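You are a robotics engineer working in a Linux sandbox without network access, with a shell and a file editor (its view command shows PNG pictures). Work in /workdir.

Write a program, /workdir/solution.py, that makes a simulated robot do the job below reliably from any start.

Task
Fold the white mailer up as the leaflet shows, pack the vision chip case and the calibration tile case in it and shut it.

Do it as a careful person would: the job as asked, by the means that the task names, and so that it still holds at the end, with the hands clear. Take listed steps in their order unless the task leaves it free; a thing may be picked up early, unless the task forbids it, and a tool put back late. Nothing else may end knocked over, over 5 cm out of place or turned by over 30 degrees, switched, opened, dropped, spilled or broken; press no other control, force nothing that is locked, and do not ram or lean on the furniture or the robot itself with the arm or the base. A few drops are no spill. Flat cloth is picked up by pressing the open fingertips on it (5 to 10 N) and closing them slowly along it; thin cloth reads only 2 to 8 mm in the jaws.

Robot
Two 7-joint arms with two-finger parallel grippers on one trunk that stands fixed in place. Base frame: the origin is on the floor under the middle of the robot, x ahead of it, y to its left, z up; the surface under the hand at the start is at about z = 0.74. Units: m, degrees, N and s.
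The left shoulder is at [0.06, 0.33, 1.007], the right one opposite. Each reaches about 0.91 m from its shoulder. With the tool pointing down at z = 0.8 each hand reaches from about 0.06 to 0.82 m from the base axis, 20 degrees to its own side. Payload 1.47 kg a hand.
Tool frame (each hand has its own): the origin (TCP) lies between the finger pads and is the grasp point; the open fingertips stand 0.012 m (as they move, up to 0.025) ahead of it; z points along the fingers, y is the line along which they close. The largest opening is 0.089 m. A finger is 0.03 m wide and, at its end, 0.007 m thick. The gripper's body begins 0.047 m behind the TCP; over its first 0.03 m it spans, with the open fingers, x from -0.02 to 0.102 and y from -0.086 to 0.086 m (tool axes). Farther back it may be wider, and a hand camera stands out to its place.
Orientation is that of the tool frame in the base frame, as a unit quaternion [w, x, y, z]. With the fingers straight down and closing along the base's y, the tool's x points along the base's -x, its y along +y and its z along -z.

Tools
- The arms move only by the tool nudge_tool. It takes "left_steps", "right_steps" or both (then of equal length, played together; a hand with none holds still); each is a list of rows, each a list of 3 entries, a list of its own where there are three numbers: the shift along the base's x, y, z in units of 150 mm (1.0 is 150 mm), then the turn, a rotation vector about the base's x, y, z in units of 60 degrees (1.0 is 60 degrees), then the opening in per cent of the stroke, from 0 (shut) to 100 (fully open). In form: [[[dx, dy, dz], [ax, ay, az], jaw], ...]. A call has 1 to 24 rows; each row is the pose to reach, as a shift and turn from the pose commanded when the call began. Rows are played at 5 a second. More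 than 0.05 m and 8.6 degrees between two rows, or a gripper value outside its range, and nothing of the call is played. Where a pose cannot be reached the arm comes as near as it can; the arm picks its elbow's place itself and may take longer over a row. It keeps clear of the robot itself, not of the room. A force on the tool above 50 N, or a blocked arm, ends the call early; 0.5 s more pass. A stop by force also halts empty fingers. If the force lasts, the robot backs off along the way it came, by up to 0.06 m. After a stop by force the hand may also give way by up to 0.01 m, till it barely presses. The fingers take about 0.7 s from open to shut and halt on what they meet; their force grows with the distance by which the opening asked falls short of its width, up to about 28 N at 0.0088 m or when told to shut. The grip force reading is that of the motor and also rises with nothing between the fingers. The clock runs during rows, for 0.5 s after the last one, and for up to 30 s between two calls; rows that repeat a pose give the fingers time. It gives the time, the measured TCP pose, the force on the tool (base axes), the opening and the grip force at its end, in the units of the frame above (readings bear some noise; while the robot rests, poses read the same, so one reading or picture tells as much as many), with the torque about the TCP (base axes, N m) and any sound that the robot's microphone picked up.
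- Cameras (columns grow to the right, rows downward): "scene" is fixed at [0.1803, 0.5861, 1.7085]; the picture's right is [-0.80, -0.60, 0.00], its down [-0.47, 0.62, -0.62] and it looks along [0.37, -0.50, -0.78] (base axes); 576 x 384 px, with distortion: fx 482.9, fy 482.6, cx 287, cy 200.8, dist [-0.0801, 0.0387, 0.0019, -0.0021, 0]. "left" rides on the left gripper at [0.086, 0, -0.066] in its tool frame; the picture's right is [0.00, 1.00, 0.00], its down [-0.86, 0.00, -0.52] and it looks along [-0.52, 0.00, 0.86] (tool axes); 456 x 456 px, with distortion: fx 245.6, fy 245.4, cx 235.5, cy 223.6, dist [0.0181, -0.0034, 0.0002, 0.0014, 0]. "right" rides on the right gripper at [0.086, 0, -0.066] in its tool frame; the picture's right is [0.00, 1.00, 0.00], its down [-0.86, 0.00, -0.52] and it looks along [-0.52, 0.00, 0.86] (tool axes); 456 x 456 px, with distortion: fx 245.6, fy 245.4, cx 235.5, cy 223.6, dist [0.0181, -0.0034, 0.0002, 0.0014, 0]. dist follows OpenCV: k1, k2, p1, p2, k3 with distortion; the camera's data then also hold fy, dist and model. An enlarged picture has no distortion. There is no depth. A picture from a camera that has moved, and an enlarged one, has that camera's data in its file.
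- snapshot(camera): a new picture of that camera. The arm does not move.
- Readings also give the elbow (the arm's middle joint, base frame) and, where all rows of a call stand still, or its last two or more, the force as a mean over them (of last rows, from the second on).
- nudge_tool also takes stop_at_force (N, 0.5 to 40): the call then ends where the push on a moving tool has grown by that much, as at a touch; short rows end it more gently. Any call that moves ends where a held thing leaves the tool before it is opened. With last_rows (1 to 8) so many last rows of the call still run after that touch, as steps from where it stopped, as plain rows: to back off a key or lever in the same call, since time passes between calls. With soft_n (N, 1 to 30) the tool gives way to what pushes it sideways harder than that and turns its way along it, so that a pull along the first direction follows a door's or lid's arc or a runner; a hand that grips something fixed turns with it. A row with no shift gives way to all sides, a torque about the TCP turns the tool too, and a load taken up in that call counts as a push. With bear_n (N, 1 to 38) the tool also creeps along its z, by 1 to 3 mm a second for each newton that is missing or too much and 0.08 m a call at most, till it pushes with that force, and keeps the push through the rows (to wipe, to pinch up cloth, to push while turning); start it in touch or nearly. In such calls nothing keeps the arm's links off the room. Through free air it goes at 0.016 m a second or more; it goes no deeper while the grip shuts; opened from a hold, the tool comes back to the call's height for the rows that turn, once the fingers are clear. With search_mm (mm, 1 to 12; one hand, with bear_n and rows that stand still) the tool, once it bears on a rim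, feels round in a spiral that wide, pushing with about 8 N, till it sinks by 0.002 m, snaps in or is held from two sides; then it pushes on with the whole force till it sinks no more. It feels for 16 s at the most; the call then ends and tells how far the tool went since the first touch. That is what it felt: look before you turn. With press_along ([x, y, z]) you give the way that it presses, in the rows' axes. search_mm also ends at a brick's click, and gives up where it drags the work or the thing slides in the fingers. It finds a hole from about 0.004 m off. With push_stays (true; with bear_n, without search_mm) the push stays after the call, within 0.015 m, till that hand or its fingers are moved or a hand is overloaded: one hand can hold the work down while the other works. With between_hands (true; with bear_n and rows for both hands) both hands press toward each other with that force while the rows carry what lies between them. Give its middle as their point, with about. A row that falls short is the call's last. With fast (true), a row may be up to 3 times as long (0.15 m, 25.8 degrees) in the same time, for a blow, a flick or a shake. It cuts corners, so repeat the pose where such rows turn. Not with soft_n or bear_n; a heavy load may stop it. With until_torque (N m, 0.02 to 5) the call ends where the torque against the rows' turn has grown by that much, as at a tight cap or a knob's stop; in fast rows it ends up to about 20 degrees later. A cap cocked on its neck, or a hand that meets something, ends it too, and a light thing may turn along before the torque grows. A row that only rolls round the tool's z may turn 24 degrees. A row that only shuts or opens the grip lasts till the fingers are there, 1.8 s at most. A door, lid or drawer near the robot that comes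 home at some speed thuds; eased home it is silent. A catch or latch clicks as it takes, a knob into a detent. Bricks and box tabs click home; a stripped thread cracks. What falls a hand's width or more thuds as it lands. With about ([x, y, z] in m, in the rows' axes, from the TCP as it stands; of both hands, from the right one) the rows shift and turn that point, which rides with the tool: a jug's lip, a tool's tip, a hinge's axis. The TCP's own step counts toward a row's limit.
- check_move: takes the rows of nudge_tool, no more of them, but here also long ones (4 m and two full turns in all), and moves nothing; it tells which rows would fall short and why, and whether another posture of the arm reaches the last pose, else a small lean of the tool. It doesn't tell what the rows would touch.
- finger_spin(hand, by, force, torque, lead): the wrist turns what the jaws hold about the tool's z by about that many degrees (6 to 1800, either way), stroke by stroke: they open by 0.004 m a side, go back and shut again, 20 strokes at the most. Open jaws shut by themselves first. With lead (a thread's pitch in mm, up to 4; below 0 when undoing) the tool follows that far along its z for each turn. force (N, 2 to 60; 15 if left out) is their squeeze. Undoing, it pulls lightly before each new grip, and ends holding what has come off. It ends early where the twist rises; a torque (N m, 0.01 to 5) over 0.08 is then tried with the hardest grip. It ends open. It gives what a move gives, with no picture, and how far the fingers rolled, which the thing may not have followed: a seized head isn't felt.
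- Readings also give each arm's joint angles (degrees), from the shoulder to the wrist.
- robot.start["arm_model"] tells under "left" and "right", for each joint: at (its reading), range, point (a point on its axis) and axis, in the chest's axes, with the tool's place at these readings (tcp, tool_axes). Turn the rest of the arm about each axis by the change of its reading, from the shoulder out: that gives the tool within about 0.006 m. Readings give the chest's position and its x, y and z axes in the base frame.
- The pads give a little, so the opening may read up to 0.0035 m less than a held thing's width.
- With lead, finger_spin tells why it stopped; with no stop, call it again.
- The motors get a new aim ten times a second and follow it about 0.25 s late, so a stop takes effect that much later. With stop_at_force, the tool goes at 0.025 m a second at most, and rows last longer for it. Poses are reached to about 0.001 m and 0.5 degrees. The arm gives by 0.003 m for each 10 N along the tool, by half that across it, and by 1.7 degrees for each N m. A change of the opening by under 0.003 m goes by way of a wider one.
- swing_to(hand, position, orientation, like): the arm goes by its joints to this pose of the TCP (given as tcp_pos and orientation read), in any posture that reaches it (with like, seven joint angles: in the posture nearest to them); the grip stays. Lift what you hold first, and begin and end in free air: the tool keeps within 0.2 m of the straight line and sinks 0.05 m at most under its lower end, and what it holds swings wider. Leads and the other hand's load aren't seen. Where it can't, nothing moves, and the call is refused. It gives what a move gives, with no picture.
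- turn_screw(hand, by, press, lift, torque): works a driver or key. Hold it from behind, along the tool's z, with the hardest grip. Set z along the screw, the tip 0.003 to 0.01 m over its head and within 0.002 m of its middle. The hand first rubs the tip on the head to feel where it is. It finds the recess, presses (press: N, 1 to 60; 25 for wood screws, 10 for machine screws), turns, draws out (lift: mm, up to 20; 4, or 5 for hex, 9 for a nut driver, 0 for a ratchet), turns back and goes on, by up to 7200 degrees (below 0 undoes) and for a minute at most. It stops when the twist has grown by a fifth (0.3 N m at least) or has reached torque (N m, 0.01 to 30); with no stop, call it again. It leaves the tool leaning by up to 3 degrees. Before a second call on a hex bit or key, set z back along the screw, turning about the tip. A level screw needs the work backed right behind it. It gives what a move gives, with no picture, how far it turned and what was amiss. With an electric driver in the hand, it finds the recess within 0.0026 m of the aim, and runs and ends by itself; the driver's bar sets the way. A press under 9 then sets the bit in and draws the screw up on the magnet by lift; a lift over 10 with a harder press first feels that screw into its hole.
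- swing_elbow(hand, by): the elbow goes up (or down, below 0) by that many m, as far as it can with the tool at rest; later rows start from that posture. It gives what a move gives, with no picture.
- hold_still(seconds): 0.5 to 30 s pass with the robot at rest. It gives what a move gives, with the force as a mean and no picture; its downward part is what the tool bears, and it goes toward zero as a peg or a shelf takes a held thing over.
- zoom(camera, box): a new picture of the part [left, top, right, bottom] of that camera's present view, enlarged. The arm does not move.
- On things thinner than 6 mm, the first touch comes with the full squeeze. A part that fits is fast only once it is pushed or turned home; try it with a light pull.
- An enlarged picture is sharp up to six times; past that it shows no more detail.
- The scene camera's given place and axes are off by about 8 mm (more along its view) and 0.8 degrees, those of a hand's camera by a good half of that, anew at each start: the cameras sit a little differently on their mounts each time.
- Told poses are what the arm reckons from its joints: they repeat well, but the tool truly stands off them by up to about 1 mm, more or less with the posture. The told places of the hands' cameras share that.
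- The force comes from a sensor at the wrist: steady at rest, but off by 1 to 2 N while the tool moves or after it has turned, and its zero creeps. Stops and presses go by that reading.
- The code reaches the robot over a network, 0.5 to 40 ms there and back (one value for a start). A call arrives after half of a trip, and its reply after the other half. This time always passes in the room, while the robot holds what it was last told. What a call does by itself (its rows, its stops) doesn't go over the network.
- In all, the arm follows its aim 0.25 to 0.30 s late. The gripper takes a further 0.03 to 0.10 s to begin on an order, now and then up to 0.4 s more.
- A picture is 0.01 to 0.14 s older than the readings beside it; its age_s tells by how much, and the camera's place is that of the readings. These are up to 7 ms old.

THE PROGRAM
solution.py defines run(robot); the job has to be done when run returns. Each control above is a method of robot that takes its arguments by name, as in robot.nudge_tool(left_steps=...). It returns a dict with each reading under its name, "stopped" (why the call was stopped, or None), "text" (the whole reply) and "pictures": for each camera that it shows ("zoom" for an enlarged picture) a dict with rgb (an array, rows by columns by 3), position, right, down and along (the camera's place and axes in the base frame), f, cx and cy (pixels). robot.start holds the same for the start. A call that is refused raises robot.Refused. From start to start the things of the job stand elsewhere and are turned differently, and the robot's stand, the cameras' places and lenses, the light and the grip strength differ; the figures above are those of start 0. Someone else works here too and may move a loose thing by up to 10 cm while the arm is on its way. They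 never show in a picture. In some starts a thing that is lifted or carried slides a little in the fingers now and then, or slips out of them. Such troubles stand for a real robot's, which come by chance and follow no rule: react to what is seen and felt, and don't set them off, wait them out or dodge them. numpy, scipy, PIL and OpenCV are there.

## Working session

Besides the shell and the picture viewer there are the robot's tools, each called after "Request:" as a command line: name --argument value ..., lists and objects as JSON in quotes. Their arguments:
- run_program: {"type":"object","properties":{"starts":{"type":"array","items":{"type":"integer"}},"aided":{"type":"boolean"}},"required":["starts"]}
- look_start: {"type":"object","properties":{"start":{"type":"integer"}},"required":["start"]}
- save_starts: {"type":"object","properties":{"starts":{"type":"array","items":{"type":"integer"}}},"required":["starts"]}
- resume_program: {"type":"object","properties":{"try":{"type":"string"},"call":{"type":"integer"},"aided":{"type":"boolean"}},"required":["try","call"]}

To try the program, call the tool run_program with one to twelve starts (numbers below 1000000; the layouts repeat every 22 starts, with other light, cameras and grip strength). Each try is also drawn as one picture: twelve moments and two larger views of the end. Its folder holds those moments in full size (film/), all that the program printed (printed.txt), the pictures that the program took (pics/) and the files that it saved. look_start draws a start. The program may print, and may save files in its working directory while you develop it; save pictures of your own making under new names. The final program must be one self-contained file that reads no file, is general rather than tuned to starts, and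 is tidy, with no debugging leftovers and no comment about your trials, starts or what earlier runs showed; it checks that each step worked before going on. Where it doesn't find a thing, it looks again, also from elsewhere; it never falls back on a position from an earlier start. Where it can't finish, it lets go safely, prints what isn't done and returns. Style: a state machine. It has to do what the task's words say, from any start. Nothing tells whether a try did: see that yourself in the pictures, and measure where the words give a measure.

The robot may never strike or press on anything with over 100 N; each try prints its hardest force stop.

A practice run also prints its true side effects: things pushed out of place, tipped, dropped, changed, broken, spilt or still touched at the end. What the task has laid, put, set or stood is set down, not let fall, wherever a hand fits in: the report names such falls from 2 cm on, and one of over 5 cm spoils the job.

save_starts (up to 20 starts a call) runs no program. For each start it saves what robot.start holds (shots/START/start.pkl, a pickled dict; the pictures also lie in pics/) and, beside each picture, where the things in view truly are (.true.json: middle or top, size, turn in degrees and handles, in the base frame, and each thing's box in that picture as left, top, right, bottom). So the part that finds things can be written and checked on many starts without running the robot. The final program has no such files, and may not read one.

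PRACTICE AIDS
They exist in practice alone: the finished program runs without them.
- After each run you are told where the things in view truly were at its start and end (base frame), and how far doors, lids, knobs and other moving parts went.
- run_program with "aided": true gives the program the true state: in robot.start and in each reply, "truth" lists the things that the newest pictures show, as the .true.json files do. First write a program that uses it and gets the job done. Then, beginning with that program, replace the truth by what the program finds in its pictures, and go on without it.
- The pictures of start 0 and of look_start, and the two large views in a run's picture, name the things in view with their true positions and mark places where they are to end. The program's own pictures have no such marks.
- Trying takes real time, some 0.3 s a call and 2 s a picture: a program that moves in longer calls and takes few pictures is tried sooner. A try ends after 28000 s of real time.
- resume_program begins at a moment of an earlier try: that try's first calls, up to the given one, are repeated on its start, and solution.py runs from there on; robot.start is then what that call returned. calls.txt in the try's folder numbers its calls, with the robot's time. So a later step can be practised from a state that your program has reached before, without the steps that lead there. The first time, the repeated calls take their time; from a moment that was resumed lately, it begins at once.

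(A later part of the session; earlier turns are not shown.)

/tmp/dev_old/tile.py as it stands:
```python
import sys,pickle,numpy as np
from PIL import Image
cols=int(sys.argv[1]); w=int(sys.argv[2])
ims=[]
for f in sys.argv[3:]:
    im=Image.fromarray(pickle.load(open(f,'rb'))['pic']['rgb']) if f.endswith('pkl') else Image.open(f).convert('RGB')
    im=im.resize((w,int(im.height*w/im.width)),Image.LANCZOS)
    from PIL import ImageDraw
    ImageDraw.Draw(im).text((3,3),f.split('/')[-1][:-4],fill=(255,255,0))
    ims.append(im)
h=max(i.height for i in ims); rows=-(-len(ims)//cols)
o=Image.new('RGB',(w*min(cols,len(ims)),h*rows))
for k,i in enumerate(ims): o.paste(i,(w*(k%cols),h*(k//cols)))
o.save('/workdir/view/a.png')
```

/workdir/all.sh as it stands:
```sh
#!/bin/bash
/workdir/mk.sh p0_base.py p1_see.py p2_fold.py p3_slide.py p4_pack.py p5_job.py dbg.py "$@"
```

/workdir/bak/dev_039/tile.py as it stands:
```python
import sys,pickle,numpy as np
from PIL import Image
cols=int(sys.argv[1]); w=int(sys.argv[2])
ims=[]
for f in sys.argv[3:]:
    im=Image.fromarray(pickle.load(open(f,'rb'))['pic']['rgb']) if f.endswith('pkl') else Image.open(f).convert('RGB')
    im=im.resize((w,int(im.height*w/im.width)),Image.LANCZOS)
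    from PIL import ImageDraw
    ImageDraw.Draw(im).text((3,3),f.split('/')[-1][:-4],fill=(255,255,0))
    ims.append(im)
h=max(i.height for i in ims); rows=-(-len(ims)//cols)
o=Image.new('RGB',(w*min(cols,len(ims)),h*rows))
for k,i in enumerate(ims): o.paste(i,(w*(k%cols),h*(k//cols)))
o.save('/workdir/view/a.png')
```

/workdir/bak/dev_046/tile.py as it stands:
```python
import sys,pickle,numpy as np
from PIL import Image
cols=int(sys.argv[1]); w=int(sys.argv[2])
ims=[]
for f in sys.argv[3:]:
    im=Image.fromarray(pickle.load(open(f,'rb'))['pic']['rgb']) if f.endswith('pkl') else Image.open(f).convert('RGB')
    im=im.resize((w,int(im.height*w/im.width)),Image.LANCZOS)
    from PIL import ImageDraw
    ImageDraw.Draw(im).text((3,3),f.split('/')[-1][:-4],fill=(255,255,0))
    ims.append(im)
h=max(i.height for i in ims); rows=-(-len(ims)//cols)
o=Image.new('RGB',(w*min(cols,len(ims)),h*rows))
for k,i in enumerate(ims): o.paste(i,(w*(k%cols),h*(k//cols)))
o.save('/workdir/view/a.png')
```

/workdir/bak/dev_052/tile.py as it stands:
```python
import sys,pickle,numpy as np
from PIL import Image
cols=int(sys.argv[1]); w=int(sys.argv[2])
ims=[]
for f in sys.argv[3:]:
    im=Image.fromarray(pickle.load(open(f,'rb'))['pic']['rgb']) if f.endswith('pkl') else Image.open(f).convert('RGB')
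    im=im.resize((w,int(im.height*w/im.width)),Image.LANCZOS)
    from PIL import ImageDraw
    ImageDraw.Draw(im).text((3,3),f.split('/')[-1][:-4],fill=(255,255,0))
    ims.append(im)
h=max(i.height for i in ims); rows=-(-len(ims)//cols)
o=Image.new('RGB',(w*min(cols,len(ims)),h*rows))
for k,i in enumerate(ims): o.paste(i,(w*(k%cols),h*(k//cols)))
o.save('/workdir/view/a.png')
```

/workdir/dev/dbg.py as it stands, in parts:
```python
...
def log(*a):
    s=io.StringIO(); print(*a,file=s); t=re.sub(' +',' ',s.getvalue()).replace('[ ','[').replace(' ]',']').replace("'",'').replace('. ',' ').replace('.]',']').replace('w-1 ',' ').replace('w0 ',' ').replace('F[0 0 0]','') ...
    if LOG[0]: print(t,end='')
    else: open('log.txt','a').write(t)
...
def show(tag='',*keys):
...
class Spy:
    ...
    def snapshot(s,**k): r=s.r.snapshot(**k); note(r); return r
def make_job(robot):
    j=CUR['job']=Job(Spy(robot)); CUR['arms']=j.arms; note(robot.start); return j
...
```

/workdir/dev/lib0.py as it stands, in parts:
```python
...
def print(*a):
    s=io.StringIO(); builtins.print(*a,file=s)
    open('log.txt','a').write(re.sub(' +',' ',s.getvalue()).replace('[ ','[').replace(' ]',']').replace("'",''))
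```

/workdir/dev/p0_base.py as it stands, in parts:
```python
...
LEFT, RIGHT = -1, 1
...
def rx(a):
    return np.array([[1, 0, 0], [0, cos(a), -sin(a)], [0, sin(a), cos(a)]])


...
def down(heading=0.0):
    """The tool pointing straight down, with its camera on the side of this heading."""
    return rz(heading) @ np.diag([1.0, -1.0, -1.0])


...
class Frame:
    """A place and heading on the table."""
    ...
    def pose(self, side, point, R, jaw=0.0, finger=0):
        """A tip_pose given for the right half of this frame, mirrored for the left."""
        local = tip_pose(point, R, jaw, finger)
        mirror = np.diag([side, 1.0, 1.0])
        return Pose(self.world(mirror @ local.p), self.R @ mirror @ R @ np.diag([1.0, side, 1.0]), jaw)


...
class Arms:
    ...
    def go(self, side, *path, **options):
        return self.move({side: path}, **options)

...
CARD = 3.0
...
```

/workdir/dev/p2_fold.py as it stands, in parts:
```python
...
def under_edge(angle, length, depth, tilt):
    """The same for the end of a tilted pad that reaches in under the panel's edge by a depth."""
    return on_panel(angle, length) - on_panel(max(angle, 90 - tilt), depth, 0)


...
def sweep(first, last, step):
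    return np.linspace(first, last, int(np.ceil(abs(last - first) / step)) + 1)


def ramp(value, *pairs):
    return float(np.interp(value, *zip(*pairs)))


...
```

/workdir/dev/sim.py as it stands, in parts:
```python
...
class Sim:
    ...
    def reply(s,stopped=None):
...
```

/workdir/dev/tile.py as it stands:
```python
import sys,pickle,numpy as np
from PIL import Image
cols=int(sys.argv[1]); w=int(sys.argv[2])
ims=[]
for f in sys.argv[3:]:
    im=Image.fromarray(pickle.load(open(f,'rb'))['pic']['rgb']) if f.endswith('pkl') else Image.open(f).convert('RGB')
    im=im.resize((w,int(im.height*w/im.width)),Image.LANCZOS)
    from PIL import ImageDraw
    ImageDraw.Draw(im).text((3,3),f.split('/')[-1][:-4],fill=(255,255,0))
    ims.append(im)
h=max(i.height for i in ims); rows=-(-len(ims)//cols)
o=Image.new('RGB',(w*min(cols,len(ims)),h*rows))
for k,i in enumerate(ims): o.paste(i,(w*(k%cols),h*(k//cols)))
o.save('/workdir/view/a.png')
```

```bash
cd /workdir; sed -n 38,85p dev/p2_fold.py; cat dev/p3_slide.py dev/p4_pack.py
```

```text
    def ready(self):
        """Brings the hands to the middle, where they have room to turn, and the elbows up."""
        arms = self.arms
        spots = {side: vec(500, -side * 260, 1050) for side in HAND}
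        twists = {side: lean_and_twist(side, arms.aim[side])[2] for side in HAND}
        arms.move({side: [Pose(spots[side], down(heading_of(spots[side] - SHOULDER[side]) + twists[side]), 0)]
                   for side in HAND})
        for side in HAND:
            arms.swing(side, Pose(spots[side], down(-side * 90), 0))

    def aside(self, side, camera=0.0):
        return self.box.pose(side, (215, -10, 130), ry(20) @ down(camera))

    def press(self, side, pose, force=24.0):
        """Lowers a hand from just above something until it presses straight down on it with this force."""
        arms = self.arms
        arms.go(side, lifted(pose, 4))
        free, felt, aim = arms.force(side), np.zeros(3), pose.p
        for _ in range(14):
            step = (felt - vec(0, 0, force)) * GIVE * 0.7
            aim = aim + np.clip(step, -3, 3)
            arms.go(side, pose._replace(p=aim))
            felt = arms.force(side) - free; log('   press', aim - pose.p, felt)
            if felt[2] > 0.8 * force and np.hypot(*felt[:2]) < 0.2 * force:
                return
            if felt[2] < 2 and pose.p[2] - aim[2] > 12:
                break
        if felt[2] < 0.6 * force:
            raise Trouble("the pressing hand got no hold")

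    def pinch(self, side, pose, what):
        """Leads the open fingers over a panel, feeling their way, and shuts them on it."""
        arms = self.arms
        arms.go(side, backed(pose(46), 78), backed(pose(46), 36))
        if arms.go(side, pose(46), touch=8):
            raise Trouble(f"the fingers met something on their way to the {what}")
        arms.go(side, pose(0), pose(0), pose(0)); show('pinch')
        if not 1.2 < arms.measured(side).jaw < 8:
            raise Trouble(f"the {what} is not between the fingers")

    def let_go(self, *sides):
        """Takes holding hands off the mailer."""
        paths = {side: self.way_out.pop(side) for side in sides or HAND if side in self.way_out}
        if paths:
            self.arms.move(paths)

    def retreat(self):
# ---------------------------------------------------------------- sliding the flat blank

REACH = 705.0  # from the shoulder, with the tool upright
# Opposite places on the blank's rim where two pairs of shut fingertips have it fast between them.
SIDE_HOLD = [(169, 68), (-169, -68)]
HOLDS = [SIDE_HOLD, [(103, 242), (-169, -68)], [(40, 294.5), (50, -125.5)], [(40, 294.5), (-50, -125.5)]]


def reach_of(side, point):
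    return np.hypot(*(point - SHOULDER[side])[:2])


def frames_between(start, end, count=12):
    """The blank's places on the way from one to another, as it turns about its middle."""
    frames = []
    for share in np.linspace(0, 1, count):
        yaw = start.yaw + share * wrap(end.yaw - start.yaw)
        middle = (1 - share) * start.world(MIDDLE) + share * end.world(MIDDLE)
        frames.append(Frame(*(middle - rz(yaw) @ MIDDLE)[:2], yaw))
    return frames


def plan_stroke(start, goal, edge, pairs):
    """A hold for the two hands and the stroke with it that brings the blank nearest to its goal."""
    def possible(hold, frame):
        left, right = frame.world(np.pad(hold, ((0, 0), (0, 1))))
        return (all(4 < x - edge < FREE_DEPTH - 70 for x in (left[0], right[0])) and left[1] - right[1] > 220
                and max(reach_of(LEFT, left), reach_of(RIGHT, right)) < REACH)

    ends = [goal]
    for yaw in sweep(start.yaw + wrap(goal.yaw - start.yaw), start.yaw, 4):
        for depth, across in itertools.product((150, 130, 170, 110, 190), (0, -50, 50)):
            ends.append(Frame(*(vec(edge + depth, goal.y + across, 0) - rz(yaw) @ MIDDLE)[:2], yaw))
    holds = [vec(*pair[::order]) * (side, 1) for pair in pairs for side in HAND for order in (1, -1)]
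    for end, hold in itertools.product(ends, [hold for hold in holds if possible(hold, start)]):
        if possible(hold, end) and all(possible(hold, frame) for frame in frames_between(start, end)):
            return dict(zip(HAND, hold)), frames_between(start, end)
    return None


def slide_blank(arms, hold, frames, cameras_outward):
    """Sets the fingertips on the table at opposite places of the blank and takes it along between them."""
    midway = frames[len(frames) // 2]

    def finger(side, frame, out=(0, 0), z=-1.4):
        bearing = heading_of(midway.world((*hold[side], 0)) - SHOULDER[side])
        heading = 180 * round(wrap((-side * 90 if cameras_outward else bearing) - midway.yaw) / 180)
        return frame.pose(RIGHT, (*(hold[side] + np.sign(hold[side]) * out), z), down(heading))

    start, end = frames[0], frames[-1]
    arms.move({side: [finger(side, start, (12, 12), z) for z in (90, 24)] for side in HAND})
    arms.move({side: [finger(side, start, (12, 12))] for side in HAND}, touch=12, step=1.5)
    if max(arms.tip(side)[2] for side in HAND) > TABLE_Z + CARD / 2:
        raise Trouble("a finger came down on something")
    show('landed')
    arms.move({side: [finger(side, start, (0, 12)), finger(side, start)] for side in HAND}, step=6); show('in')
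    arms.move({side: [finger(side, frame) for frame in frames[1:]] for side in HAND}, step=12); show('there')
    arms.move({side: [finger(side, end, (4, 4), z) for z in (-1, 10, 90)] for side in HAND})


def drag(arms, side, point, R, shift):
    """Lays the shut fingertips on a thing and draws it over what it lies on."""
    pose = tip_pose(point + (0, 0, 2), R)
    arms.turn(side, down(heading_of(R[:, 0])), 0)
    arms.go(side, lifted(backed(pose, 80), 40), lifted(pose, 15))
    if arms.go(side, lifted(pose, -6), touch=2, step=1.5):
        pressing = lifted(arms.measured(side), -2)._replace(jaw=0); show('on')
        pose = pressing._replace(p=pressing.p + shift)
        arms.go(side, pressing, pose, step=8); show('drawn')
    arms.go(side, lifted(pose, 30), lifted(backed(pose, 40), 90))


def draw_near(arms, side, point, shift):
    """Drags a thing with the hand stretched out as far as it takes."""
    too_far = max(0.0, reach_of(side, point) - REACH)
    R = rz(heading_of(point - SHOULDER[side])) @ ry(-min(3 + too_far / 4.2, 45)) @ down(side * 90)
    drag(arms, side, point, R, shift)


# ---------------------------------------------------------------- the cases

class Packer:
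    """Picks up and sets down the cases, each with the hand on its own side."""

    GRIP_Z = 5.5

    def __init__(self, arms, eyes):
        self.arms, self.eyes = arms, eyes
        self.held = None

    def around(self, case, frame, jaw=STROKE):
        heading = case.side * 70 + wrap(frame.yaw - case.side * 70, 180)
        return tip_pose(frame.origin + (0, 0, self.GRIP_Z), down(heading), jaw)

    def pick(self, case, frame):
        arms, side, width = self.arms, case.side, case.size[1]
        for _ in range(6):
            too_far = reach_of(side, frame.origin) - REACH
            if too_far > 0:
                draw_near(arms, side, frame.origin + (12, 0, case.size[2]), (-max(too_far + 52, 70), 0, 0))
            else:
                pose = self.around(case, frame)
                arms.turn(side, pose.R, pose.jaw)
                arms.go(side, lifted(pose, 90), lifted(pose, 20))
                blocked = arms.go(side, pose, touch=5, step=2.5)
                now = None if blocked else find_case(self.eyes.state, self.eyes.view(side), case); show_case(case, now)
                if now and now.near(frame, 15, 15, period=180):
                    grip = self.around(case, now, width)._replace(jaw=0)
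                    arms.go(side, self.around(case, now), grip, grip, grip); show('grip')
                    if abs(arms.measured(side).jaw - width) < 5:
                        self.held = case
                        return
                opened = arms.aim[side]._replace(jaw=STROKE)
                arms.go(side, opened, lifted(opened, 90))
            frame = self.eyes.case(case)
        raise Trouble(f"the {case.name} could not be picked up")

    def set_down(self, depth):
        """Lowers the held case until it stands, and lets go of it."""
        arms, case = self.arms, self.held
        self.held = None
        if arms.measured(case.side).jaw > case.size[2] / 2:
            end = lifted(arms.aim[case.side], -depth)
            if not arms.go(case.side, lifted(end, 12), touch=4, carrying=True):
                arms.go(case.side, end, touch=4, step=2, carrying=True); show('down')
            opened = arms.measured(case.side)._replace(jaw=case.size[1] + 7)
            arms.go(case.side, opened, opened, opened, lifted(opened, 20), lifted(opened, 95)); show('off')

    def put_aside(self, case, frame, spot):
        self.pick(case, frame)
        low = lifted(self.arms.aim[case.side], 9)
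        self.arms.go(case.side, low, low._replace(p=vec(*spot, low.p[2])), step=25, carrying=True)
        self.set_down(13)

    def pack(self, case, frame, box):
        arms, side = self.arms, case.side

        def carried(x, y, height):
            return box.pose(side, (x, y, self.GRIP_Z + height), down(270), case.size[1])._replace(jaw=0)

        self.pick(case, frame)
        x, y, _ = box.local(arms.aim[side].p)
        low, beside = lifted(arms.aim[side], 12), carried(275, -15, 12)
        arms.go(side, low, low._replace(p=carried(max(275, abs(x)), y, 12).p), low._replace(p=beside.p), beside,
                carried(215, -2, 12), carried(195, -2, 78), carried(35, -2, 78), carried(35, 3, 72), carrying=True); show('over')
        self.set_down(74)
        arms.go(side, *[box.pose(side, (215, -30, 130), down(camera)) for camera in (260, 130, 0)])

    def shift(self, case, frame, box, x, y):
        """Drags a case that lies in or by the mailer, where the open fingers have no room, to a place."""
        goal = box.world((case.side * x, y, 0))
        drag(self.arms, case.side, frame.origin + (0, 0, case.size[2]), down(-case.side * 90), goal - frame.origin)
```

```bash
cd /workdir; for s in 24 53 30; do echo "#### $s"; awk '/== raise the front/,/== fold the left ears/' runs/052_start$s/log.txt | cut -c1-220; done
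```

```text
#### 24
== raise the front wall -17.0 15.0
 j right [41 -54 15 176 -5 44 -36] [-0.1061, -0.454, 1.2213]
 j right [-10 -32 84 164 -27 10 12] [-0.08, -0.253, 1.2581]
 j right [-10 -32 84 164 -27 10 12] [-0.08, -0.253, 1.2581]
 j right [-10 -32 84 164 -27 10 12] [-0.08, -0.253, 1.2581]
 press [0 0 -3] [-0.1 -0.1 4.9]
 j right [-10 -32 84 164 -27 10 12] [-0.08, -0.253, 1.2581]
 press [-0 -0 -6] [-2.6 1.7 12.6]
 j right [-10 -32 84 164 -27 10 12] [-0.08, -0.253, 1.2581]
 press [-0.8 0.5 -9] [-4.2 1.6 19.4]
 j right [-10 -32 84 164 -27 10 12] [-0.08, -0.253, 1.2581]
 press [-2 0.9 -11.5] [-3.9 1.5 22.6]
hold 174.7 l[-35 11 8] F[-0.4 -3.3 22.2] r[65 -116 41]w34 F[0 0.1 -0.3] @392,22,-90 
 j right [-31 -39 104 162 -28 -1 17] [-0.0799, -0.188, 1.2281]
edge 176.4 l[-35 11 8] F[-0.6 -3.2 22.6] r[65 -100 -1]w34 F[0.1 -0 0.2] @392,22,-90 
 j left [24 12 12 143 49 18 79] [0.1592, 0.274, 1.2819]
140 181.7 l[-35 11 8] F[2.4 2.7 18.2] r[61 -20 40]w35 F[-1.5 -2.5 3.4] @398,20,-86 back=71 front=127
 j left [24 12 12 143 48 18 80] [0.158, 0.2742, 1.2821]
 ! 187.0 [stopped in row 24 (left hand): the force on the tool passed its limit at 50 N (the readings are from after the stop); the commanded pose is now the me]
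TROUBLE a move was stopped in row 24 (left hand): the force on the tool passed its limit at 50 N (the readings are from after the stop); the commanded pose is now the measured one
 j left [24 12 12 143 49 18 80] [0.158, 0.2742, 1.2821]
 look7 206.2 [410.9 21.6 -83.6] err [-1.1 -0.4 0.4] mis0.003 back=71/70 front=80/79
== fold the left ears in 2.0 1.0
#### 53
== raise the front wall -15.0 -10.0
 j right [-44 -32 96 154 -46 1 15] [-0.0181, -0.1831, 1.2528]
 j right [-44 -32 96 155 -46 1 15] [-0.0181, -0.1831, 1.2528]
 j right [-44 -32 96 155 -46 1 15] [-0.0181, -0.1831, 1.2528]
 press [0 0 -3] [-2.4 0.6 5.6]
 j right [-44 -32 96 155 -46 1 15] [-0.0181, -0.1831, 1.2528]
 press [-0.7 0.2 -6] [-3.7 0.7 11.5]
 j right [-44 -32 96 155 -46 1 15] [-0.0181, -0.1831, 1.2528]
 press [-1.8 0.4 -9] [-4.8 0.9 16.5]
 j right [-44 -32 96 155 -46 1 15] [-0.0181, -0.1831, 1.2528]
 press [-3.2 0.6 -12] [-4.9 1.3 21.1]
 j right [-44 -32 96 155 -46 1 15] [-0.0181, -0.1831, 1.2528]
 press [-4.6 1 -14] [-3.9 0.7 23.5]
hold 206.7 l[-35 14 8] F[-0.5 -2.4 22.5] r[64 -115 41]w34 F[-0.7 0.1 0.5] @488,21,-90 
 j right [-57 -43 108 152 -43 -10 19] [-0.012, -0.1251, 1.2101]
edge 208.5 l[-35 14 8] F[-0.6 -2.8 23.6] r[64 -98 -1]w34 F[-0.2 0.3 0.5] @488,21,-90 
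 j right [-102 -18 140 137 -11 12 -38] [0.12, -0.2098, 1.2721]
140 213.9 l[-36 13 8] F[0.5 0.9 20.3] r[62 -12 43]w34 F[-0.5 -1.8 4.4] @491,20,-89 back=72 front=133
 j right [-106 -20 143 136 -8 11 -41] [0.1291, -0.2032, 1.267]
 ! 219.5 [stopped in row 24 (left hand): the force on the tool passed its limit at 50 N (the readings are from after the stop); the commanded pose is now the me]
TROUBLE a move was stopped in row 24 (left hand): the force on the tool passed its limit at 50 N (the readings are from after the stop); the commanded pose is now the measured one
 j right [-90 -4 129 138 -25 25 -29] [0.1011, -0.2779, 1.2971]
 j right [-90 -4 129 138 -25 25 -29] [0.101, -0.2771, 1.2969]
 j right [-94 17 131 122 -31 55 -39] [0.096, -0.3848, 1.2969]
 j right [-94 17 131 122 -31 55 -39] [0.096, -0.3848, 1.2969]
 j right [-98 18 116 111 -17 78 -49] [0.0971, -0.4059, 1.2922]
 j right [-98 18 116 111 -17 78 -49] [0.0971, -0.405, 1.2929]
 look8 237.2 [502.6 19.2 -85.2] err [0.6 -0.8 -0.2] mis0.003 back=70/70 front=84/82
== fold the left ears in 1.0 1.0
#### 30
== raise the front wall 1.0 4.0
 j right [-58 -35 107 153 -12 -7 -20] [0.007, -0.1522, 1.2391]
 j right [-58 -35 107 153 -12 -7 -20] [0.007, -0.1522, 1.2391]
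 j right [-58 -35 107 153 -12 -7 -20] [0.007, -0.1522, 1.2391]
 press [0 0 -3] [-1.2 0.7 4.6]
 j right [-58 -35 107 153 -12 -7 -20] [0.007, -0.1522, 1.2391]
 press [-0.4 0.2 -6] [-2.6 1.6 9.8]
 j right [-58 -35 107 153 -12 -7 -20] [0.007, -0.1522, 1.2391]
 press [-1.1 0.7 -9] [-4.5 1.5 14.9]
 j right [-58 -35 107 153 -12 -7 -20] [0.007, -0.1522, 1.2391]
 press [-2.4 1.1 -12] [-4.4 1.6 18.9]
 j right [-58 -35 107 153 -12 -7 -20] [0.007, -0.1522, 1.2391]
 press [-3.7 1.6 -14.7] [-3.3 1.4 21.5]
 j right [-58 -35 107 153 -12 -7 -20] [0.007, -0.1522, 1.2391]
 press [-4.7 2 -16.6] [-2.2 0.7 23.7]
hold 176.8 l[-35 11 8] F[-0.3 -1.9 23.8] r[67 -114 41]w34 F[-0.8 0.6 -0.3] @540,23,-89 
 j right [-72 -42 119 149 -13 -15 -16] [0.0352, -0.112, 1.2081]
edge 178.5 l[-35 11 8] F[-0.4 -1.9 23.9] r[67 -98 -1]w34 F[-1 0.7 -0.4] @540,23,-89 
 j right [-113 -24 147 128 -2 14 -52] [0.1481, -0.196, 1.257]
140 183.8 l[-35 11 8] F[0.3 0.2 22.2] r[65 -10 43]w34 F[0.1 -1.2 3.7] @542,22,-88 front=133
 j right [-116 -26 150 127 0 13 -54] [0.1589, -0.189, 1.2498]
162 189.2 l[-35 11 8] F[0.1 0.5 22.2] r[64 -6 31]w36 F[1.7 -10.2 11.2] @543,22,-87 front=148 lfe=-30 rfe=-30
 j right [-116 -26 150 126 0 12 -54] [0.1589, -0.1882, 1.2492]
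 j right [-91 -11 128 136 -19 18 -36] [0.103, -0.2449, 1.2888]
rest 197.7 l[-35 11 8] F[-0.6 0 22.8] r[63 -60 95]w34 F[-0.5 0.4 0.2] @543,22,-87 front=89 lfe=-20 rfe=-20
 look7 206.8 [540.6 21.6 -87.1] err [-0.4 -1.4 -0.1] mis0.003 back=74/73 front=92/89
 j right [-97 -36 124 119 64 50 74] [0.1261, -0.142, 1.2281]
 j right [-97 -36 124 120 64 50 74] [0.1261, -0.142, 1.2281]
pinch 216.8 l[-214 -11 130] F[-0.2 0 0.1] r[39 -59 32]w3 F[-0.1 0.1 -0.1] @541,23,-87 back=73
 j right [-99 -37 125 118 64 49 76] [0.133, -0.1398, 1.2237]
hold 218.1 l[-213 -11 130] F[0.1 0.1 0] r[40 -58 31]w3 F[0.7 -2.4 9] @555,22,-90 
 look8 224.6 [554.3 20.7 -89.8] err [-0.7 -1.3 0.2] mis0.003 back=73/72 front=92/89
== fold the left ears in 0.0 110.0
```

```bash
cd /workdir; ls runs/052_start24 runs/052_start24/film; grep -n "" runs/052_start24/calls.txt | sed -n '1,3p;60,100p' | cut -c1-200; for d in runs/0{40,46,49,52}_*; do echo "$(basename $d) $(grep -o 'edge=[0-9]*' $d/log.txt | head -1) $(grep -E '^(140|162) ' $d/log.txt | cut -c1-170 | tr '\n' '|')"; done
```

```text
runs/052_start24:
calls.txt
case02.pkl
case03.pkl
case04.pkl
film
film.png
joints.txt
log.txt
look05.pkl
look06.pkl
look07.pkl
look08.pkl
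look09.pkl
look10.pkl
look11.pkl
look12.pkl
look13.pkl
look14.pkl
look15.pkl
look16.pkl
look17.pkl
look18.pkl
look19.pkl
look20.pkl
pics
printed.txt
solution.py

runs/052_start24/film:
00_0s.png
01_26s.png
02_57s.png
03_80s.png
04_108s.png
05_141s.png
06_182s.png
07_227s.png
08_284s.png
09_355s.png
10_447s.png
11_534s.png
1:1 1.4 s nudge_tool
2:2 7.0 s swing_to
3:3 12.5 s swing_to
60:60 124.2 s nudge_tool
61:61 124.9 s nudge_tool
62:62 125.6 s nudge_tool
63:63 126.3 s nudge_tool
64:64 132.4 s nudge_tool
65:65 134.2 s nudge_tool
66:66 140.7 s hold_still
67:67 143.4 s nudge_tool
68:68 148.9 s nudge_tool
69:69 151.3 s nudge_tool
70:70 155.0 s nudge_tool
71:71 155.0 s snapshot
72:72 158.7 s nudge_tool
73:73 161.2 s nudge_tool
74:74 162.1 s swing_to
75:75 163.3 s swing_to
76:76 168.2 s nudge_tool
77:77 171.1 s nudge_tool
78:78 171.8 s nudge_tool
79:79 172.5 s nudge_tool
80:80 173.2 s nudge_tool
81:81 173.9 s nudge_tool
82:82 174.7 s nudge_tool
83:83 176.4 s nudge_tool
84:84 181.7 s nudge_tool
85:85 187.0 s nudge_tool
86:86 190.1 s nudge_tool
87:87 192.4 s nudge_tool
88:88 194.1 s nudge_tool
89:89 195.8 s nudge_tool
90:90 197.9 s nudge_tool
91:91 198.9 s swing_to
92:92 202.9 s swing_to
93:93 206.2 s nudge_tool
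94:94 206.2 s snapshot
95:95 210.2 s nudge_tool
96:96 212.7 s nudge_tool
97:97 214.7 s nudge_tool
98:98 216.7 s nudge_tool
99:99 217.8 s nudge_tool
100:100 220.7 s nudge_tool
040_start22 edge=367 
040_start23 edge=366 
040_start25 edge=367 162 256.0 l[-37 12 8] F[0.2 0.3 22.7] r[62 -7 29]w36 F[2.3 -9.2 11.3] @446,19,-89 front=149 lfe=-36 rfe=-36|
040_start26 edge=366 162 534.0 l[11 153 5] F[-2.6 -4 23] r[106 118 25]w34 F[-0.4 -0.3 -0.2] @302,30,-76 tilt22 |162 624.6 l[12 153 5] F[-2.4 -4.1 22.9] r[107 118 25]w34 F[-0.1 -0.2 0] @302,30,-76 tilt22 |
040_start28 edge=415 162 184.4 l[-37 11 8] F[0.4 0.7 21.4] r[61 -9 30]w36 F[-0.9 -9.5 11.2] @494,21,-88 front=147 lfe=-27 rfe=-27|
040_start29 edge=366 162 182.3 l[-35 10 8] F[1 1.4 19] r[63 -12 28]w36 F[-0.6 -7.5 9.2] @447,20,-87 front=146 lfe=-25 rfe=-25|
040_start31 edge=418 162 216.9 l[-35 12 9] F[1.4 1.8 18.4] r[63 -10 30]w36 F[0.8 -9.7 11.3] @496,20,-87 front=146 lfe=-25 rfe=-25|
040_start32 edge=416 162 269.7 l[-35 13 8] F[1.7 1.3 20.2] r[63 -9 30]w36 F[1 -9 10.3] @496,21,-87 front=146 lfe=-26 rfe=-26|
046_start22 edge=366 140 178.4 l[-35 10 8] F[1.2 1.6 19] r[63 -19 42]w34 F[-0.6 -1.8 4.3] @447,20,-87 back=72 front=128|162 183.8 l[-35 10 8] F[1.3 2.5 18.7] r[62 -12 30]w36 F[-0.4 -8.9 10] @447,20,-87 front=145 lfe=-23 rfe=-23|
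046_start23 edge=366 140 203.4 l[-36 12 8] F[-2.2 0.5 21.9] r[63 -13 42]w34 F[-0.7 -2.7 3.7] @445,21,-88 back=72 front=132|162 208.8 l[-36 10 8] F[-3.4 1.4 21.3] r[63 -9 29]w35 F[1.1 -9.6 9.5] @447,21,-88 front=147 lfe=-28 rfe=-28|
046_start26 edge=366 140 232.2 l[-39 11 7] F[0.8 0.9 22.1] r[60 -15 42]w34 F[-0.3 -1.6 4.1] @444,20,-88 back=73 front=131|162 237.5 l[-39 11 7] F[0.5 1.3 21.8] r[59 -10 29]w36 F[1.2 -8.6 9.6] @444,20,-88 front=147 lfe=-28 rfe=-28|
046_start33 edge=416 140 216.4 l[-36 11 8] F[1 1.3 21.3] r[61 -14 43]w34 F[-1.5 -1 4.1] @495,20,-87 back=72 front=131|162 221.8 l[-36 11 8] F[1 2.2 19.9] r[61 -8 30]w36 F[0.9 -8.5 10.1] @495,20,-87 front=147 lfe=-28 rfe=-28|
046_start34 edge=367 140 184.7 l[-36 11 8] F[-0.9 -1.7 21.7] r[61 -13 42]w34 F[-1.3 -2 4.5] @445,20,-88 back=73 front=133|162 190.0 l[-36 10 8] F[-0.5 0 20.4] r[61 -11 28]w36 F[0.6 -8.5 8.7] @448,20,-87 front=146 lfe=-26 rfe=-26|
046_start36 edge=368 140 185.2 l[-35 11 8] F[1.2 0.6 19.9] r[61 -17 43]w34 F[-0.8 -1.4 4.5] @449,20,-87 back=71 front=129|162 190.6 l[-36 12 8] F[1.4 1.4 19.2] r[61 -11 29]w36 F[0.6 -8.9 9.9] @449,20,-87 front=146 lfe=-25 rfe=-25|
046_start37 edge=317 140 204.6 l[-35 11 8] F[1.1 0.9 19.8] r[62 -16 43]w34 F[0.4 -1.8 4.1] @399,20,-87 back=72 front=130|
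046_start38 edge=416 140 182.4 l[-35 12 8] F[0.4 0.3 21.2] r[63 -13 43]w34 F[-0.8 -1.9 3.6] @494,21,-88 back=72 front=132|162 187.7 l[-35 12 8] F[0.3 1.1 20.1] r[63 -8 30]w36 F[1.3 -10.5 11.2] @495,21,-88 front=148 lfe=-29 rfe=-29|
046_start39 edge=416 140 235.6 l[-38 10 7] F[-0.7 0.2 22.8] r[61 -14 43]w34 F[-0.6 -1.8 3.8] @494,20,-89 front=130|162 241.0 l[-38 9 7] F[-0.5 0.6 22.4] r[60 -11 30]w36 F[1.4 -9.4 9.9] @495,20,-88 front=146 lfe=-26 rfe=-26|
046_start41 edge=316 140 191.0 l[-36 12 8] F[0.7 1.3 18.6] r[61 -13 43]w34 F[-0.6 -1.8 4.8] @394,19,-88 back=71 front=131|162 196.4 l[-36 13 8] F[0.5 2.2 18.9] r[60 -11 29]w36 F[1.3 -9.8 10.3] @395,19,-87 front=147 lfe=-28 rfe=-28|
049_start24 edge=316 140 180.4 l[-36 11 8] F[2.4 2.8 18.3] r[62 -18 41]w34 F[-1.1 -2 3.7] @399,20,-87 back=72 front=128|162 185.7 l[-37 9 8] F[0.9 3.1 19.4] r[61 -17 26]w36 F[1.9 -9 8.9] @401,20,-86 front=144 lfe=-21 rfe=-21|
049_start30 edge=466 140 179.7 l[-35 11 8] F[0.8 -0.6 22.5] r[64 -12 44]w34 F[-0.5 -1.5 4] @544,22,-88 front=132|162 185.0 l[-35 11 8] F[1 0.5 21.5] r[64 -8 31]w36 F[1.4 -9.3 9.8] @545,22,-87 back=73 front=147 lfe=-28 rfe=-28|
049_start35 edge=366 140 226.3 l[-35 11 7] F[-0.2 1.2 24.1] r[64 -15 42]w35 F[2.4 -1.3 2.1] @444,20,-88 back=72 front=130|162 231.7 l[-35 10 7] F[0.1 1.8 24.1] r[63 -10 29]w37 F[3.7 -8.5 9.1] @445,20,-88 front=146 lfe=-27 rfe=-27|
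049_start45 edge=368 140 209.9 l[-36 12 8] F[1.6 0.8 19.2] r[60 -19 42]w35 F[-0.8 -3.2 3.7] @450,20,-86 back=70 front=127|162 215.3 l[-36 12 8] F[1.6 1.6 18.5] r[60 -12 30]w36 F[1.3 -10 10.1] @450,20,-86 front=145 lfe=-23 rfe=-23|
049_start47 edge=367 140 180.9 l[-37 11 8] F[-0.8 0.3 22.4] r[61 -13 42]w34 F[0.2 -1.7 4.1] @445,19,-89 back=73 front=133|162 186.3 l[-37 11 8] F[-0.6 1.2 22.1] r[61 -10 29]w36 F[1.8 -10.3 10.6] @446,19,-88 front=148 lfe=-29 rfe=-29|
049_start51 edge=368 140 182.8 l[-36 14 7] F[0.8 -0.9 23.7] r[61 -12 42]w34 F[-0.6 -1.6 4] @445,19,-88 back=71 front=134|162 188.1 l[-36 13 7] F[1 0.3 22.9] r[61 -8 30]w36 F[0.7 -10.2 11.1] @446,19,-88 front=148 lfe=-31 rfe=-31|
052_start24 edge=316 140 181.7 l[-35 11 8] F[2.4 2.7 18.2] r[61 -20 40]w35 F[-1.5 -2.5 3.4] @398,20,-86 back=71 front=127|
052_start30 edge=466 140 183.8 l[-35 11 8] F[0.3 0.2 22.2] r[65 -10 43]w34 F[0.1 -1.2 3.7] @542,22,-88 front=133|162 189.2 l[-35 11 8] F[0.1 0.5 22.2] r[64 -6 31]w36 F[1.7 -10.2 11.2] @543,22,-87 front=148 lfe=-30 rfe=-30|
052_start44 edge=364 140 175.1 l[-37 11 8] F[0 2.5 17.9] r[60 -18 41]w34 F[-1.3 -2.3 2.7] @446,19,-87 back=71 front=129|162 180.5 l[-37 11 8] F[-0.5 2.5 17.9] r[60 -12 29]w36 F[0.2 -9.5 10.9] @446,19,-87 front=146 lfe=-24 rfe=-24|
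052_start48 edge=367 140 246.1 l[-37 13 8] F[1.6 0.1 21.6] r[63 -11 43]w34 F[-0.9 -3.1 2.3] @442,21,-88 back=72 front=134|162 251.4 l[-37 13 8] F[1.3 1.3 21.1] r[62 -7 30]w36 F[1.2 -11.7 9.3] @443,21,-88 front=149 lfe=-35 rfe=-35|
052_start49 edge=318 140 216.9 l[-33 11 8] F[1.7 2.5 17.3] r[64 -16 41]w34 F[-1.8 -2.1 3.8] @395,20,-86 back=71 front=130|
052_start50 edge=418 140 185.5 l[-35 13 8] F[-0.2 -0.9 21.7] r[64 -11 42]w34 F[0.3 -1.7 4.3] @494,20,-89 back=72 front=133|162 190.9 l[-36 11 8] F[0.3 1.5 19.9] r[64 -8 29]w36 F[1.6 -8.9 8.4] @497,20,-88 front=147 lfe=-28 rfe=-28|
052_start53 edge=415 140 213.9 l[-36 13 8] F[0.5 0.9 20.3] r[62 -12 43]w34 F[-0.5 -1.8 4.4] @491,20,-89 back=72 front=133|
052_start54 edge=418 140 265.1 l[-35 13 8] F[0.6 0.6 20.9] r[62 -13 43]w34 F[0.4 -1.9 4] @495,21,-87 back=71 front=132|162 270.5 l[-35 13 8] F[1 1.4 20.7] r[62 -6 31]w36 F[1.6 -10.4 10.9] @495,21,-87 front=148 lfe=-29 rfe=-29|
052_start62 edge=466 140 282.9 l[-37 11 7] F[0.9 -0.2 21.5] r[62 -14 44]w34 F[0.1 -1.5 4.1] @546,20,-88 back=73 front=131|162 288.2 l[-37 11 7] F[0.8 0.3 21] r[62 -8 31]w35 F[1.6 -8.6 10.2] @546,20,-88 front=146 lfe=-27 rfe=-27|
```

```bash
cd /workdir; grep -E "^ look6" runs/052_start24/log.txt; python3 - <<'E'
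import pickle
d=pickle.load(open('runs/052_start24/look06.pkl','rb')); print({k:v for k,v in d['state'].items() if isinstance(k,str)})
E
cat dev/e16.py; cat runs/052_start24/printed.txt | cut -c1-250; cat mk.sh; cat dev/sub.py
```

```text
 look6 155.0 [390 21.8 -89.8] err [-1 -1.2 0.2] mis0.002 back=76/74
{'edge': 316.0, 'x': np.float64(389.97533808818355), 'y': np.float64(21.776105493974086), 'yaw': np.float64(-89.77119408632541), 'back': np.float64(75.51548670512132)}

def run(robot):
    LOG[0]=2
    j=make_job(robot); A=j.arms; box=Frame(555,20,-90); side=LEFT
    def hand(x, z, jaw=0.0, tilt=0.0):
        return box.pose(side, (x, -8, z), ry(tilt) @ rx(4) @ down(270), jaw, 1)
    A.aim[side]=hand(100,24)
    for z in (22,20,18,16,14,12,10):
        A.go(side,hand(100,z)._replace(jaw=6)); show(z)
Trying to raise the front wall: a move was stopped in row 24 (left hand): the force on the tool passed its limit at 50 N (the readings are from after the stop); the commanded pose is now the measured one
Trying to roll the right inner wall in: it is not done yet
Trying to roll the right inner wall in: a move was stopped in row 20 (right hand): the arm was blocked (forearm on something outside); the commanded pose is now the measured one
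Trying to roll the right inner wall in: a move was stopped in row 6 (right hand): the arm was blocked; the commanded pose is now the measured one
Trying to roll the right inner wall in: a move was stopped in row 5 (right hand): the arm was blocked (forearm on something outside); the commanded pose is now the measured one
Trying to roll the right inner wall in: the mailer is not to be seen
Trying to roll the right inner wall in: the mailer is not to be seen
Trying to roll the right inner wall in: the mailer is not to be seen
Not done: roll the right inner wall in; raise the left side wall; roll the left inner wall in; pack the vision chip case; pack the calibration tile case; fold the tuck flap; fold the left lid wing; fold the right lid wing; shut the lid.
#!/bin/bash
cd /workdir/dev; cat "$@" > ../solution.py; python3 -m py_compile ../solution.py; date
def sub(f,a,b):
    f='/workdir/dev/'+f; s=open(f).read(); assert s.count(a)>=1,(f,a); open(f,'w').write(s.replace(a,b))
```

View /workdir/runs/052_start24/film/06_182s.png

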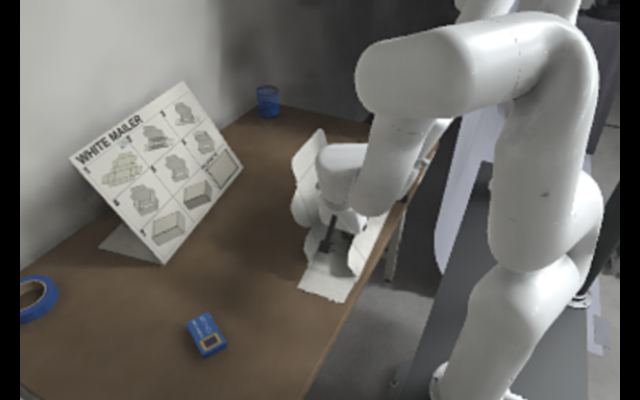

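```bash
cd /workdir; cat > dev/e17.py <<'E'

def run(robot):
    LOG[0]=2
    j=make_job(robot); A=j.arms; box=j.folder.box=Frame(389.975,21.776,-89.771)
    def lifter(angle, length=60.0):
        tilt = ramp(angle, (20, 38), (90, 22))
        out, up = under_edge(angle, length, 12, tilt)
        return box.pose(RIGHT, (65, -59 - out, CARD / 2 + up), rx(tilt) @ down(180), 34, -1)
    A.aim[RIGHT]=lifter(140)
    try:
        A.go(RIGHT, *[lifter(a) for a in sweep(141, 155, 0.9)]); show(155)
        for a in (156,157,158,159,160,161,162,163):
            A.go(RIGHT,lifter(a)); show(a); log(A.reply['left_ft_torque'],A.reply['right_ft_torque'])
    except Trouble as t:
        print(A.reply['text']); show('stop')
    robot.snapshot(camera='left'); robot.snapshot(camera='right')
E
./all.sh e17.py
```

```text
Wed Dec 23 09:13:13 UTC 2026
```

Request:
resume_program --try "052_start24" --call 84 --aided true

```text
start 24: the program ran to its end; ended at 191 s after 11 calls; force stops 0; side effects: loan box is still touched; loan box front is still touched; picture: runs/053_start24/film.png
truly, at the start (base frame, m): white mailer middle [0.432, 0.032, 0.741], turned -91.0 degrees; vision chip case middle [0.533, 0.439, 0.749], turned -28.0 degrees; white mailer inside top [0.436, 0.032, 0.743], turned -91.0 degrees; calibration tile case middle [0.56, -0.304, 0.749], turned -4.0 degrees; white mailer left outer wall middle [0.435, 0.166, 0.741], turned to -0.0 degrees (shut 90.0, open 0.0); white mailer left wall top middle [0.435, 0.2, 0.741], turned to 0.0 degrees (shut 90.0, open 0.0); white mailer left inner wall middle [0.436, 0.233, 0.741], turned to 0.0 degrees (shut 90.0, open 0.0); white mailer left front ear middle [0.346, 0.16, 0.741], turned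 to -0.0 degrees (shut 90.0, open 0.0); white mailer right inner wall middle [0.428, -0.169, 0.741], turned to 0.0 degrees (shut 90.0, open 0.0); white mailer right wall top middle [0.429, -0.136, 0.741], turned to 0.0 degrees (shut 90.0, open 0.0); white mailer left back ear middle [0.523, 0.157, 0.741], turned to 0.0 degrees (shut 90.0, open 0.0); white mailer right outer wall middle [0.43, -0.102, 0.741], turned to -0.0 degrees (shut 90.0, open 0.0); white mailer right back ear middle [0.518, -0.096, 0.741], turned to 0.0 degrees (shut 90.0, open 0.0); white mailer right front ear middle [0.342, -0.092, 0.741], turned to -0.0 degrees (shut 90.0, open 0.0); white mailer front wall middle [0.343, 0.034, 0.741], turned to 0.0 degrees (shut 90.0, open 0.0); white mailer back wall middle [0.522, 0.031, 0.741], turned to -0.0 degrees (shut 90.0, open 0.0)
truly, at the end (base frame, m): white mailer middle [0.399, 0.02, 0.741], turned -86.0 degrees; vision chip case middle [0.533, 0.439, 0.749], turned -28.0 degrees; white mailer inside top [0.403, 0.021, 0.743], turned -86.0 degrees; calibration tile case middle [0.519, -0.335, 0.749], turned -3.0 degrees; white mailer front wall middle [0.366, 0.018, 0.758], turned to 146.1 degrees (shut 90.0, open 0.0); white mailer right front ear middle [0.367, -0.106, 0.767], turned to -26.4 degrees (shut 90.0, open 0.0); white mailer back wall middle [0.468, 0.025, 0.77], turned to 70.7 degrees (shut 90.0, open 0.0); white mailer right outer wall middle [0.409, -0.113, 0.741], turned to 0.0 degrees (shut 90.0, open 0.0); white mailer left front ear middle [0.349, 0.14, 0.767], turned to -26.4 degrees (shut 90.0, open 0.0); white mailer left outer wall middle [0.39, 0.154, 0.741], turned to 0.0 degrees (shut 90.0, open 0.0); white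 mailer left back ear middle [0.459, 0.151, 0.769], turned to -0.0 degrees (shut 90.0, open 0.0); white mailer right back ear middle [0.477, -0.101, 0.769], turned to 0.0 degrees (shut 90.0, open 0.0); white mailer right wall top middle [0.411, -0.147, 0.742], turned to -0.0 degrees (shut 90.0, open 0.0); white mailer left wall top middle [0.388, 0.188, 0.742], turned to 0.0 degrees (shut 90.0, open 0.0); white mailer lid middle [0.497, 0.027, 0.854], turned to 0.8 degrees (shut 90.0, open 0.0); white mailer left lid wing middle [0.489, 0.141, 0.854], turned to 0.0 degrees (shut 90.0, open 0.0)
truly, parts that move: white mailer left outer wall turns from 90 (shut) to 0 (open) degrees: -0 at the start, -0 to 0.1 on the way, 0 at the end; white mailer left wall top turns from 90 (shut) to 0 (open) degrees: 0 at the start, 0 to 0.1 on the way, 0 at the end; white mailer left inner wall turns from 90 (shut) to 0 (open) degrees: 0 at the start, 0 to 0 on the way, 0 at the end; white mailer left front ear turns from 90 (shut) to 0 (open) degrees: -0 at the start, -26.4 to 0.2 on the way, -26.4 at the end; white mailer right inner wall turns from 90 (shut) to 0 (open) degrees: 0 at the start, 0 to 0 on the way, -0 at the end; white mailer right wall top turns from 90 (shut) to 0 (open) degrees: 0 at the start, 0 to 0 on the way, -0 at the end; white mailer left back ear turns from 90 (shut) to 0 (open) degrees: 0 at the start, 0 to 0 on the way, -0 at the end; white mailer right outer wall turns from 90 (shut) to 0 (open) degrees: -0 at the start, -0 to -0 on the way, 0 at the end
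 j left [24 12 12 143 49 18 79] [0.159, 0.2741, 1.2821]
155 185.6 l[-35 11 8] F[2.6 3.1 17.5] r[61 -15 32]w36 F[1.3 -6 8.6] @398,20,-86 back=71 front=141 lfe=-13 rfe=-13
 j left [24 12 12 143 49 18 79] [0.159, 0.2741, 1.2821]
156 186.3 l[-35 11 8] F[2.5 3.2 17.7] r[61 -15 31]w36 F[0.7 -6.2 8.3] @398,20,-86 
[0.18, 0.09, -0.05] [0.07, 0.29, 0.14]
 j left [24 12 12 143 49 18 79] [0.159, 0.2741, 1.2821]
157 187.1 l[-35 11 8] F[2.7 3.4 17.4] r[61 -15 30]w36 F[0.5 -8.4 9.6] @398,20,-86 front=143 lfe=-17 rfe=-17
[0.17, 0.07, -0.08] [0.08, 0.3, 0.16]
 j left [24 12 12 143 49 18 79] [0.159, 0.2741, 1.2821]
158 187.8 l[-35 11 8] F[2.4 3.2 17.7] r[61 -15 30]w36 F[0.5 -7.9 9.2] @398,20,-86 
[0.17, 0.08, -0.05] [0.09, 0.27, 0.16]
 j left [24 12 12 143 49 18 79] [0.159, 0.2741, 1.2821]
159 188.5 l[-35 10 8] F[2.6 3 17.4] r[60 -16 29]w36 F[0.9 -8.7 9.7] @399,20,-86 lfe=-21 rfe=-21
[0.18, 0.04, -0.03] [0.09, 0.31, 0.17]
 j left [24 12 12 143 49 18 79] [0.159, 0.2741, 1.2821]
160 189.2 l[-35 10 8] F[2.6 3 17.8] r[60 -16 27]w36 F[0.9 -9 9.3] @399,20,-86 front=145 lfe=-23 rfe=-23
[0.22, 0.04, -0.03] [0.08, 0.32, 0.17]
 j left [24 12 12 143 49 18 79] [0.159, 0.2741, 1.2821]
161 189.9 l[-35 10 8] F[2.2 3.2 17.9] r[61 -16 26]w36 F[1.5 -9.3 9.3] @399,20,-86 
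[0.2, 0.04, -0.02] [0.06, 0.32, 0.18]
 j left [24 12 12 143 49 18 79] [0.159, 0.2741, 1.2821]
162 190.6 l[-35 10 8] F[2.4 3.6 17.5] r[61 -16 26]w36 F[0.3 -9.7 9.2] @399,20,-86 lfe=-25 rfe=-25
[0.17, 0.04, -0.02] [0.13, 0.27, 0.22]
 j left [24 12 12 143 49 18 79] [0.159, 0.2741, 1.2821]
163 191.3 l[-35 10 8] F[2.4 4.1 17.4] r[61 -16 25]w36 F[0.1 -9.8 9.3] @399,20,-86 
[0.18, 0.05, -0.03] [0.13, 0.27, 0.21]
```

```bash
cd /workdir; cat > dev/e17.py <<'E'

def run(robot):
    LOG[0]=2
    j=make_job(robot); A=j.arms; box=j.folder.box=Frame(389.97533808818355,21.776105493974086,-89.77119408632541)
    def lifter(angle, length=60.0):
        tilt = ramp(angle, (20, 38), (90, 22))
        out, up = under_edge(angle, length, 12, tilt)
        return box.pose(RIGHT, (65, -59 - out, CARD / 2 + up), rx(tilt) @ down(180), 34, -1)
    A.aim[RIGHT]=lifter(140)
    try:
        A.go(RIGHT, *[lifter(a) for a in sweep(141, 161, 0.9)]); show(161)
    except Trouble as t:
        print(A.reply['text']); show('stop')
    robot.snapshot(camera='left'); robot.snapshot(camera='right')
E
./all.sh e17.py; python3 dev/tile.py 2 456 runs/053_start24/pics/*.png; ls runs/053_start24/pics
```

```text
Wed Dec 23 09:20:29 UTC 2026
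120_left.json
120_left.png
121_right.json
121_right.png
```

Request:
resume_program --try "052_start24" --call 84 --aided true

```text
start 24: the program ran to its end; ended at 187 s after 3 calls; force stops 0; side effects: loan box is still touched; loan box front is still touched; picture: runs/054_start24/film.png
truly, at the start (base frame, m): white mailer middle [0.432, 0.032, 0.741], turned -91.0 degrees; vision chip case middle [0.533, 0.439, 0.749], turned -28.0 degrees; white mailer inside top [0.436, 0.032, 0.743], turned -91.0 degrees; calibration tile case middle [0.56, -0.304, 0.749], turned -4.0 degrees; white mailer left outer wall middle [0.435, 0.166, 0.741], turned to -0.0 degrees (shut 90.0, open 0.0); white mailer left wall top middle [0.435, 0.2, 0.741], turned to 0.0 degrees (shut 90.0, open 0.0); white mailer left inner wall middle [0.436, 0.233, 0.741], turned to 0.0 degrees (shut 90.0, open 0.0); white mailer left front ear middle [0.346, 0.16, 0.741], turned to -0.0 degrees (shut 90.0, open 0.0); white mailer right inner wall middle [0.428, -0.169, 0.741], turned to 0.0 degrees (shut 90.0, open 0.0); white mailer right wall top middle [0.429, -0.136, 0.741], turned to 0.0 degrees (shut 90.0, open 0.0); white mailer left back ear middle [0.523, 0.157, 0.741], turned to 0.0 degrees (shut 90.0, open 0.0); white mailer right outer wall middle [0.43, -0.102, 0.741], turned to -0.0 degrees (shut 90.0, open 0.0); white mailer right back ear middle [0.518, -0.096, 0.741], turned to 0.0 degrees (shut 90.0, open 0.0); white mailer right front ear middle [0.342, -0.092, 0.741], turned to -0.0 degrees (shut 90.0, open 0.0); white mailer front wall middle [0.343, 0.034, 0.741], turned to 0.0 degrees (shut 90.0, open 0.0); white mailer back wall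 middle [0.522, 0.031, 0.741], turned to -0.0 degrees (shut 90.0, open 0.0)
truly, at the end (base frame, m): white mailer middle [0.4, 0.02, 0.741], turned -86.0 degrees; vision chip case middle [0.533, 0.439, 0.749], turned -28.0 degrees; white mailer inside top [0.404, 0.02, 0.743], turned -86.0 degrees; calibration tile case middle [0.519, -0.335, 0.749], turned -3.0 degrees; white mailer front wall middle [0.366, 0.018, 0.759], turned to 143.9 degrees (shut 90.0, open 0.0); white mailer right front ear middle [0.369, -0.107, 0.766], turned to -20.2 degrees (shut 90.0, open 0.0); white mailer back wall middle [0.469, 0.025, 0.77], turned to 70.6 degrees (shut 90.0, open 0.0); white mailer right outer wall middle [0.41, -0.113, 0.742], turned to 0.2 degrees (shut 90.0, open 0.0); white mailer left front ear middle [0.35, 0.141, 0.766], turned to -20.2 degrees (shut 90.0, open 0.0); white mailer left outer wall middle [0.39, 0.154, 0.742], turned to 0.8 degrees (shut 90.0, open 0.0); white mailer left back ear middle [0.46, 0.151, 0.769], turned to -0.0 degrees (shut 90.0, open 0.0); white mailer right back ear middle [0.478, -0.101, 0.769], turned to 0.0 degrees (shut 90.0, open 0.0); white mailer right wall top middle [0.412, -0.147, 0.742], turned to -0.0 degrees (shut 90.0, open 0.0); white mailer left wall top middle [0.388, 0.188, 0.742], turned to -0.0 degrees (shut 90.0, open 0.0); white mailer lid middle [0.498, 0.027, 0.853], turned to 0.8 degrees (shut 90.0, open 0.0); white mailer left lid wing middle [0.489, 0.142, 0.854], turned to 0.0 degrees (shut 90.0, open 0.0)
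truly, parts that move: white mailer left outer wall turns from 90 (shut) to 0 (open) degrees: -0 at the start, -0 to 0.8 on the way, 0.8 at the end; white mailer left wall top turns from 90 (shut) to 0 (open) degrees: 0 at the start, 0 to 0 on the way, -0 at the end; white mailer left inner wall turns from 90 (shut) to 0 (open) degrees: 0 at the start, 0 to 0 on the way, 0 at the end; white mailer left front ear turns from 90 (shut) to 0 (open) degrees: -0 at the start, -20.2 to 0.2 on the way, -20.2 at the end; white mailer right inner wall turns from 90 (shut) to 0 (open) degrees: 0 at the start, 0 to 0 on the way, 0 at the end; white mailer right wall top turns from 90 (shut) to 0 (open) degrees: 0 at the start, 0 to 0 on the way, -0 at the end; white mailer left back ear turns from 90 (shut) to 0 (open) degrees: 0 at the start, 0 to 0 on the way, -0 at the end; white mailer right outer wall turns from 90 (shut) to 0 (open) degrees: -0 at the start, -0 to 0.2 on the way, 0.2 at the end
 j left [24 12 12 143 49 18 79] [0.159, 0.2741, 1.2821]
161 187.0 l[-36 9 8] F[1.9 3.2 18.2] r[60 -16 27]w36 F[0.6 -8.9 8.8] @400,20,-86 back=71 front=144 lfe=-20 rfe=-20
```

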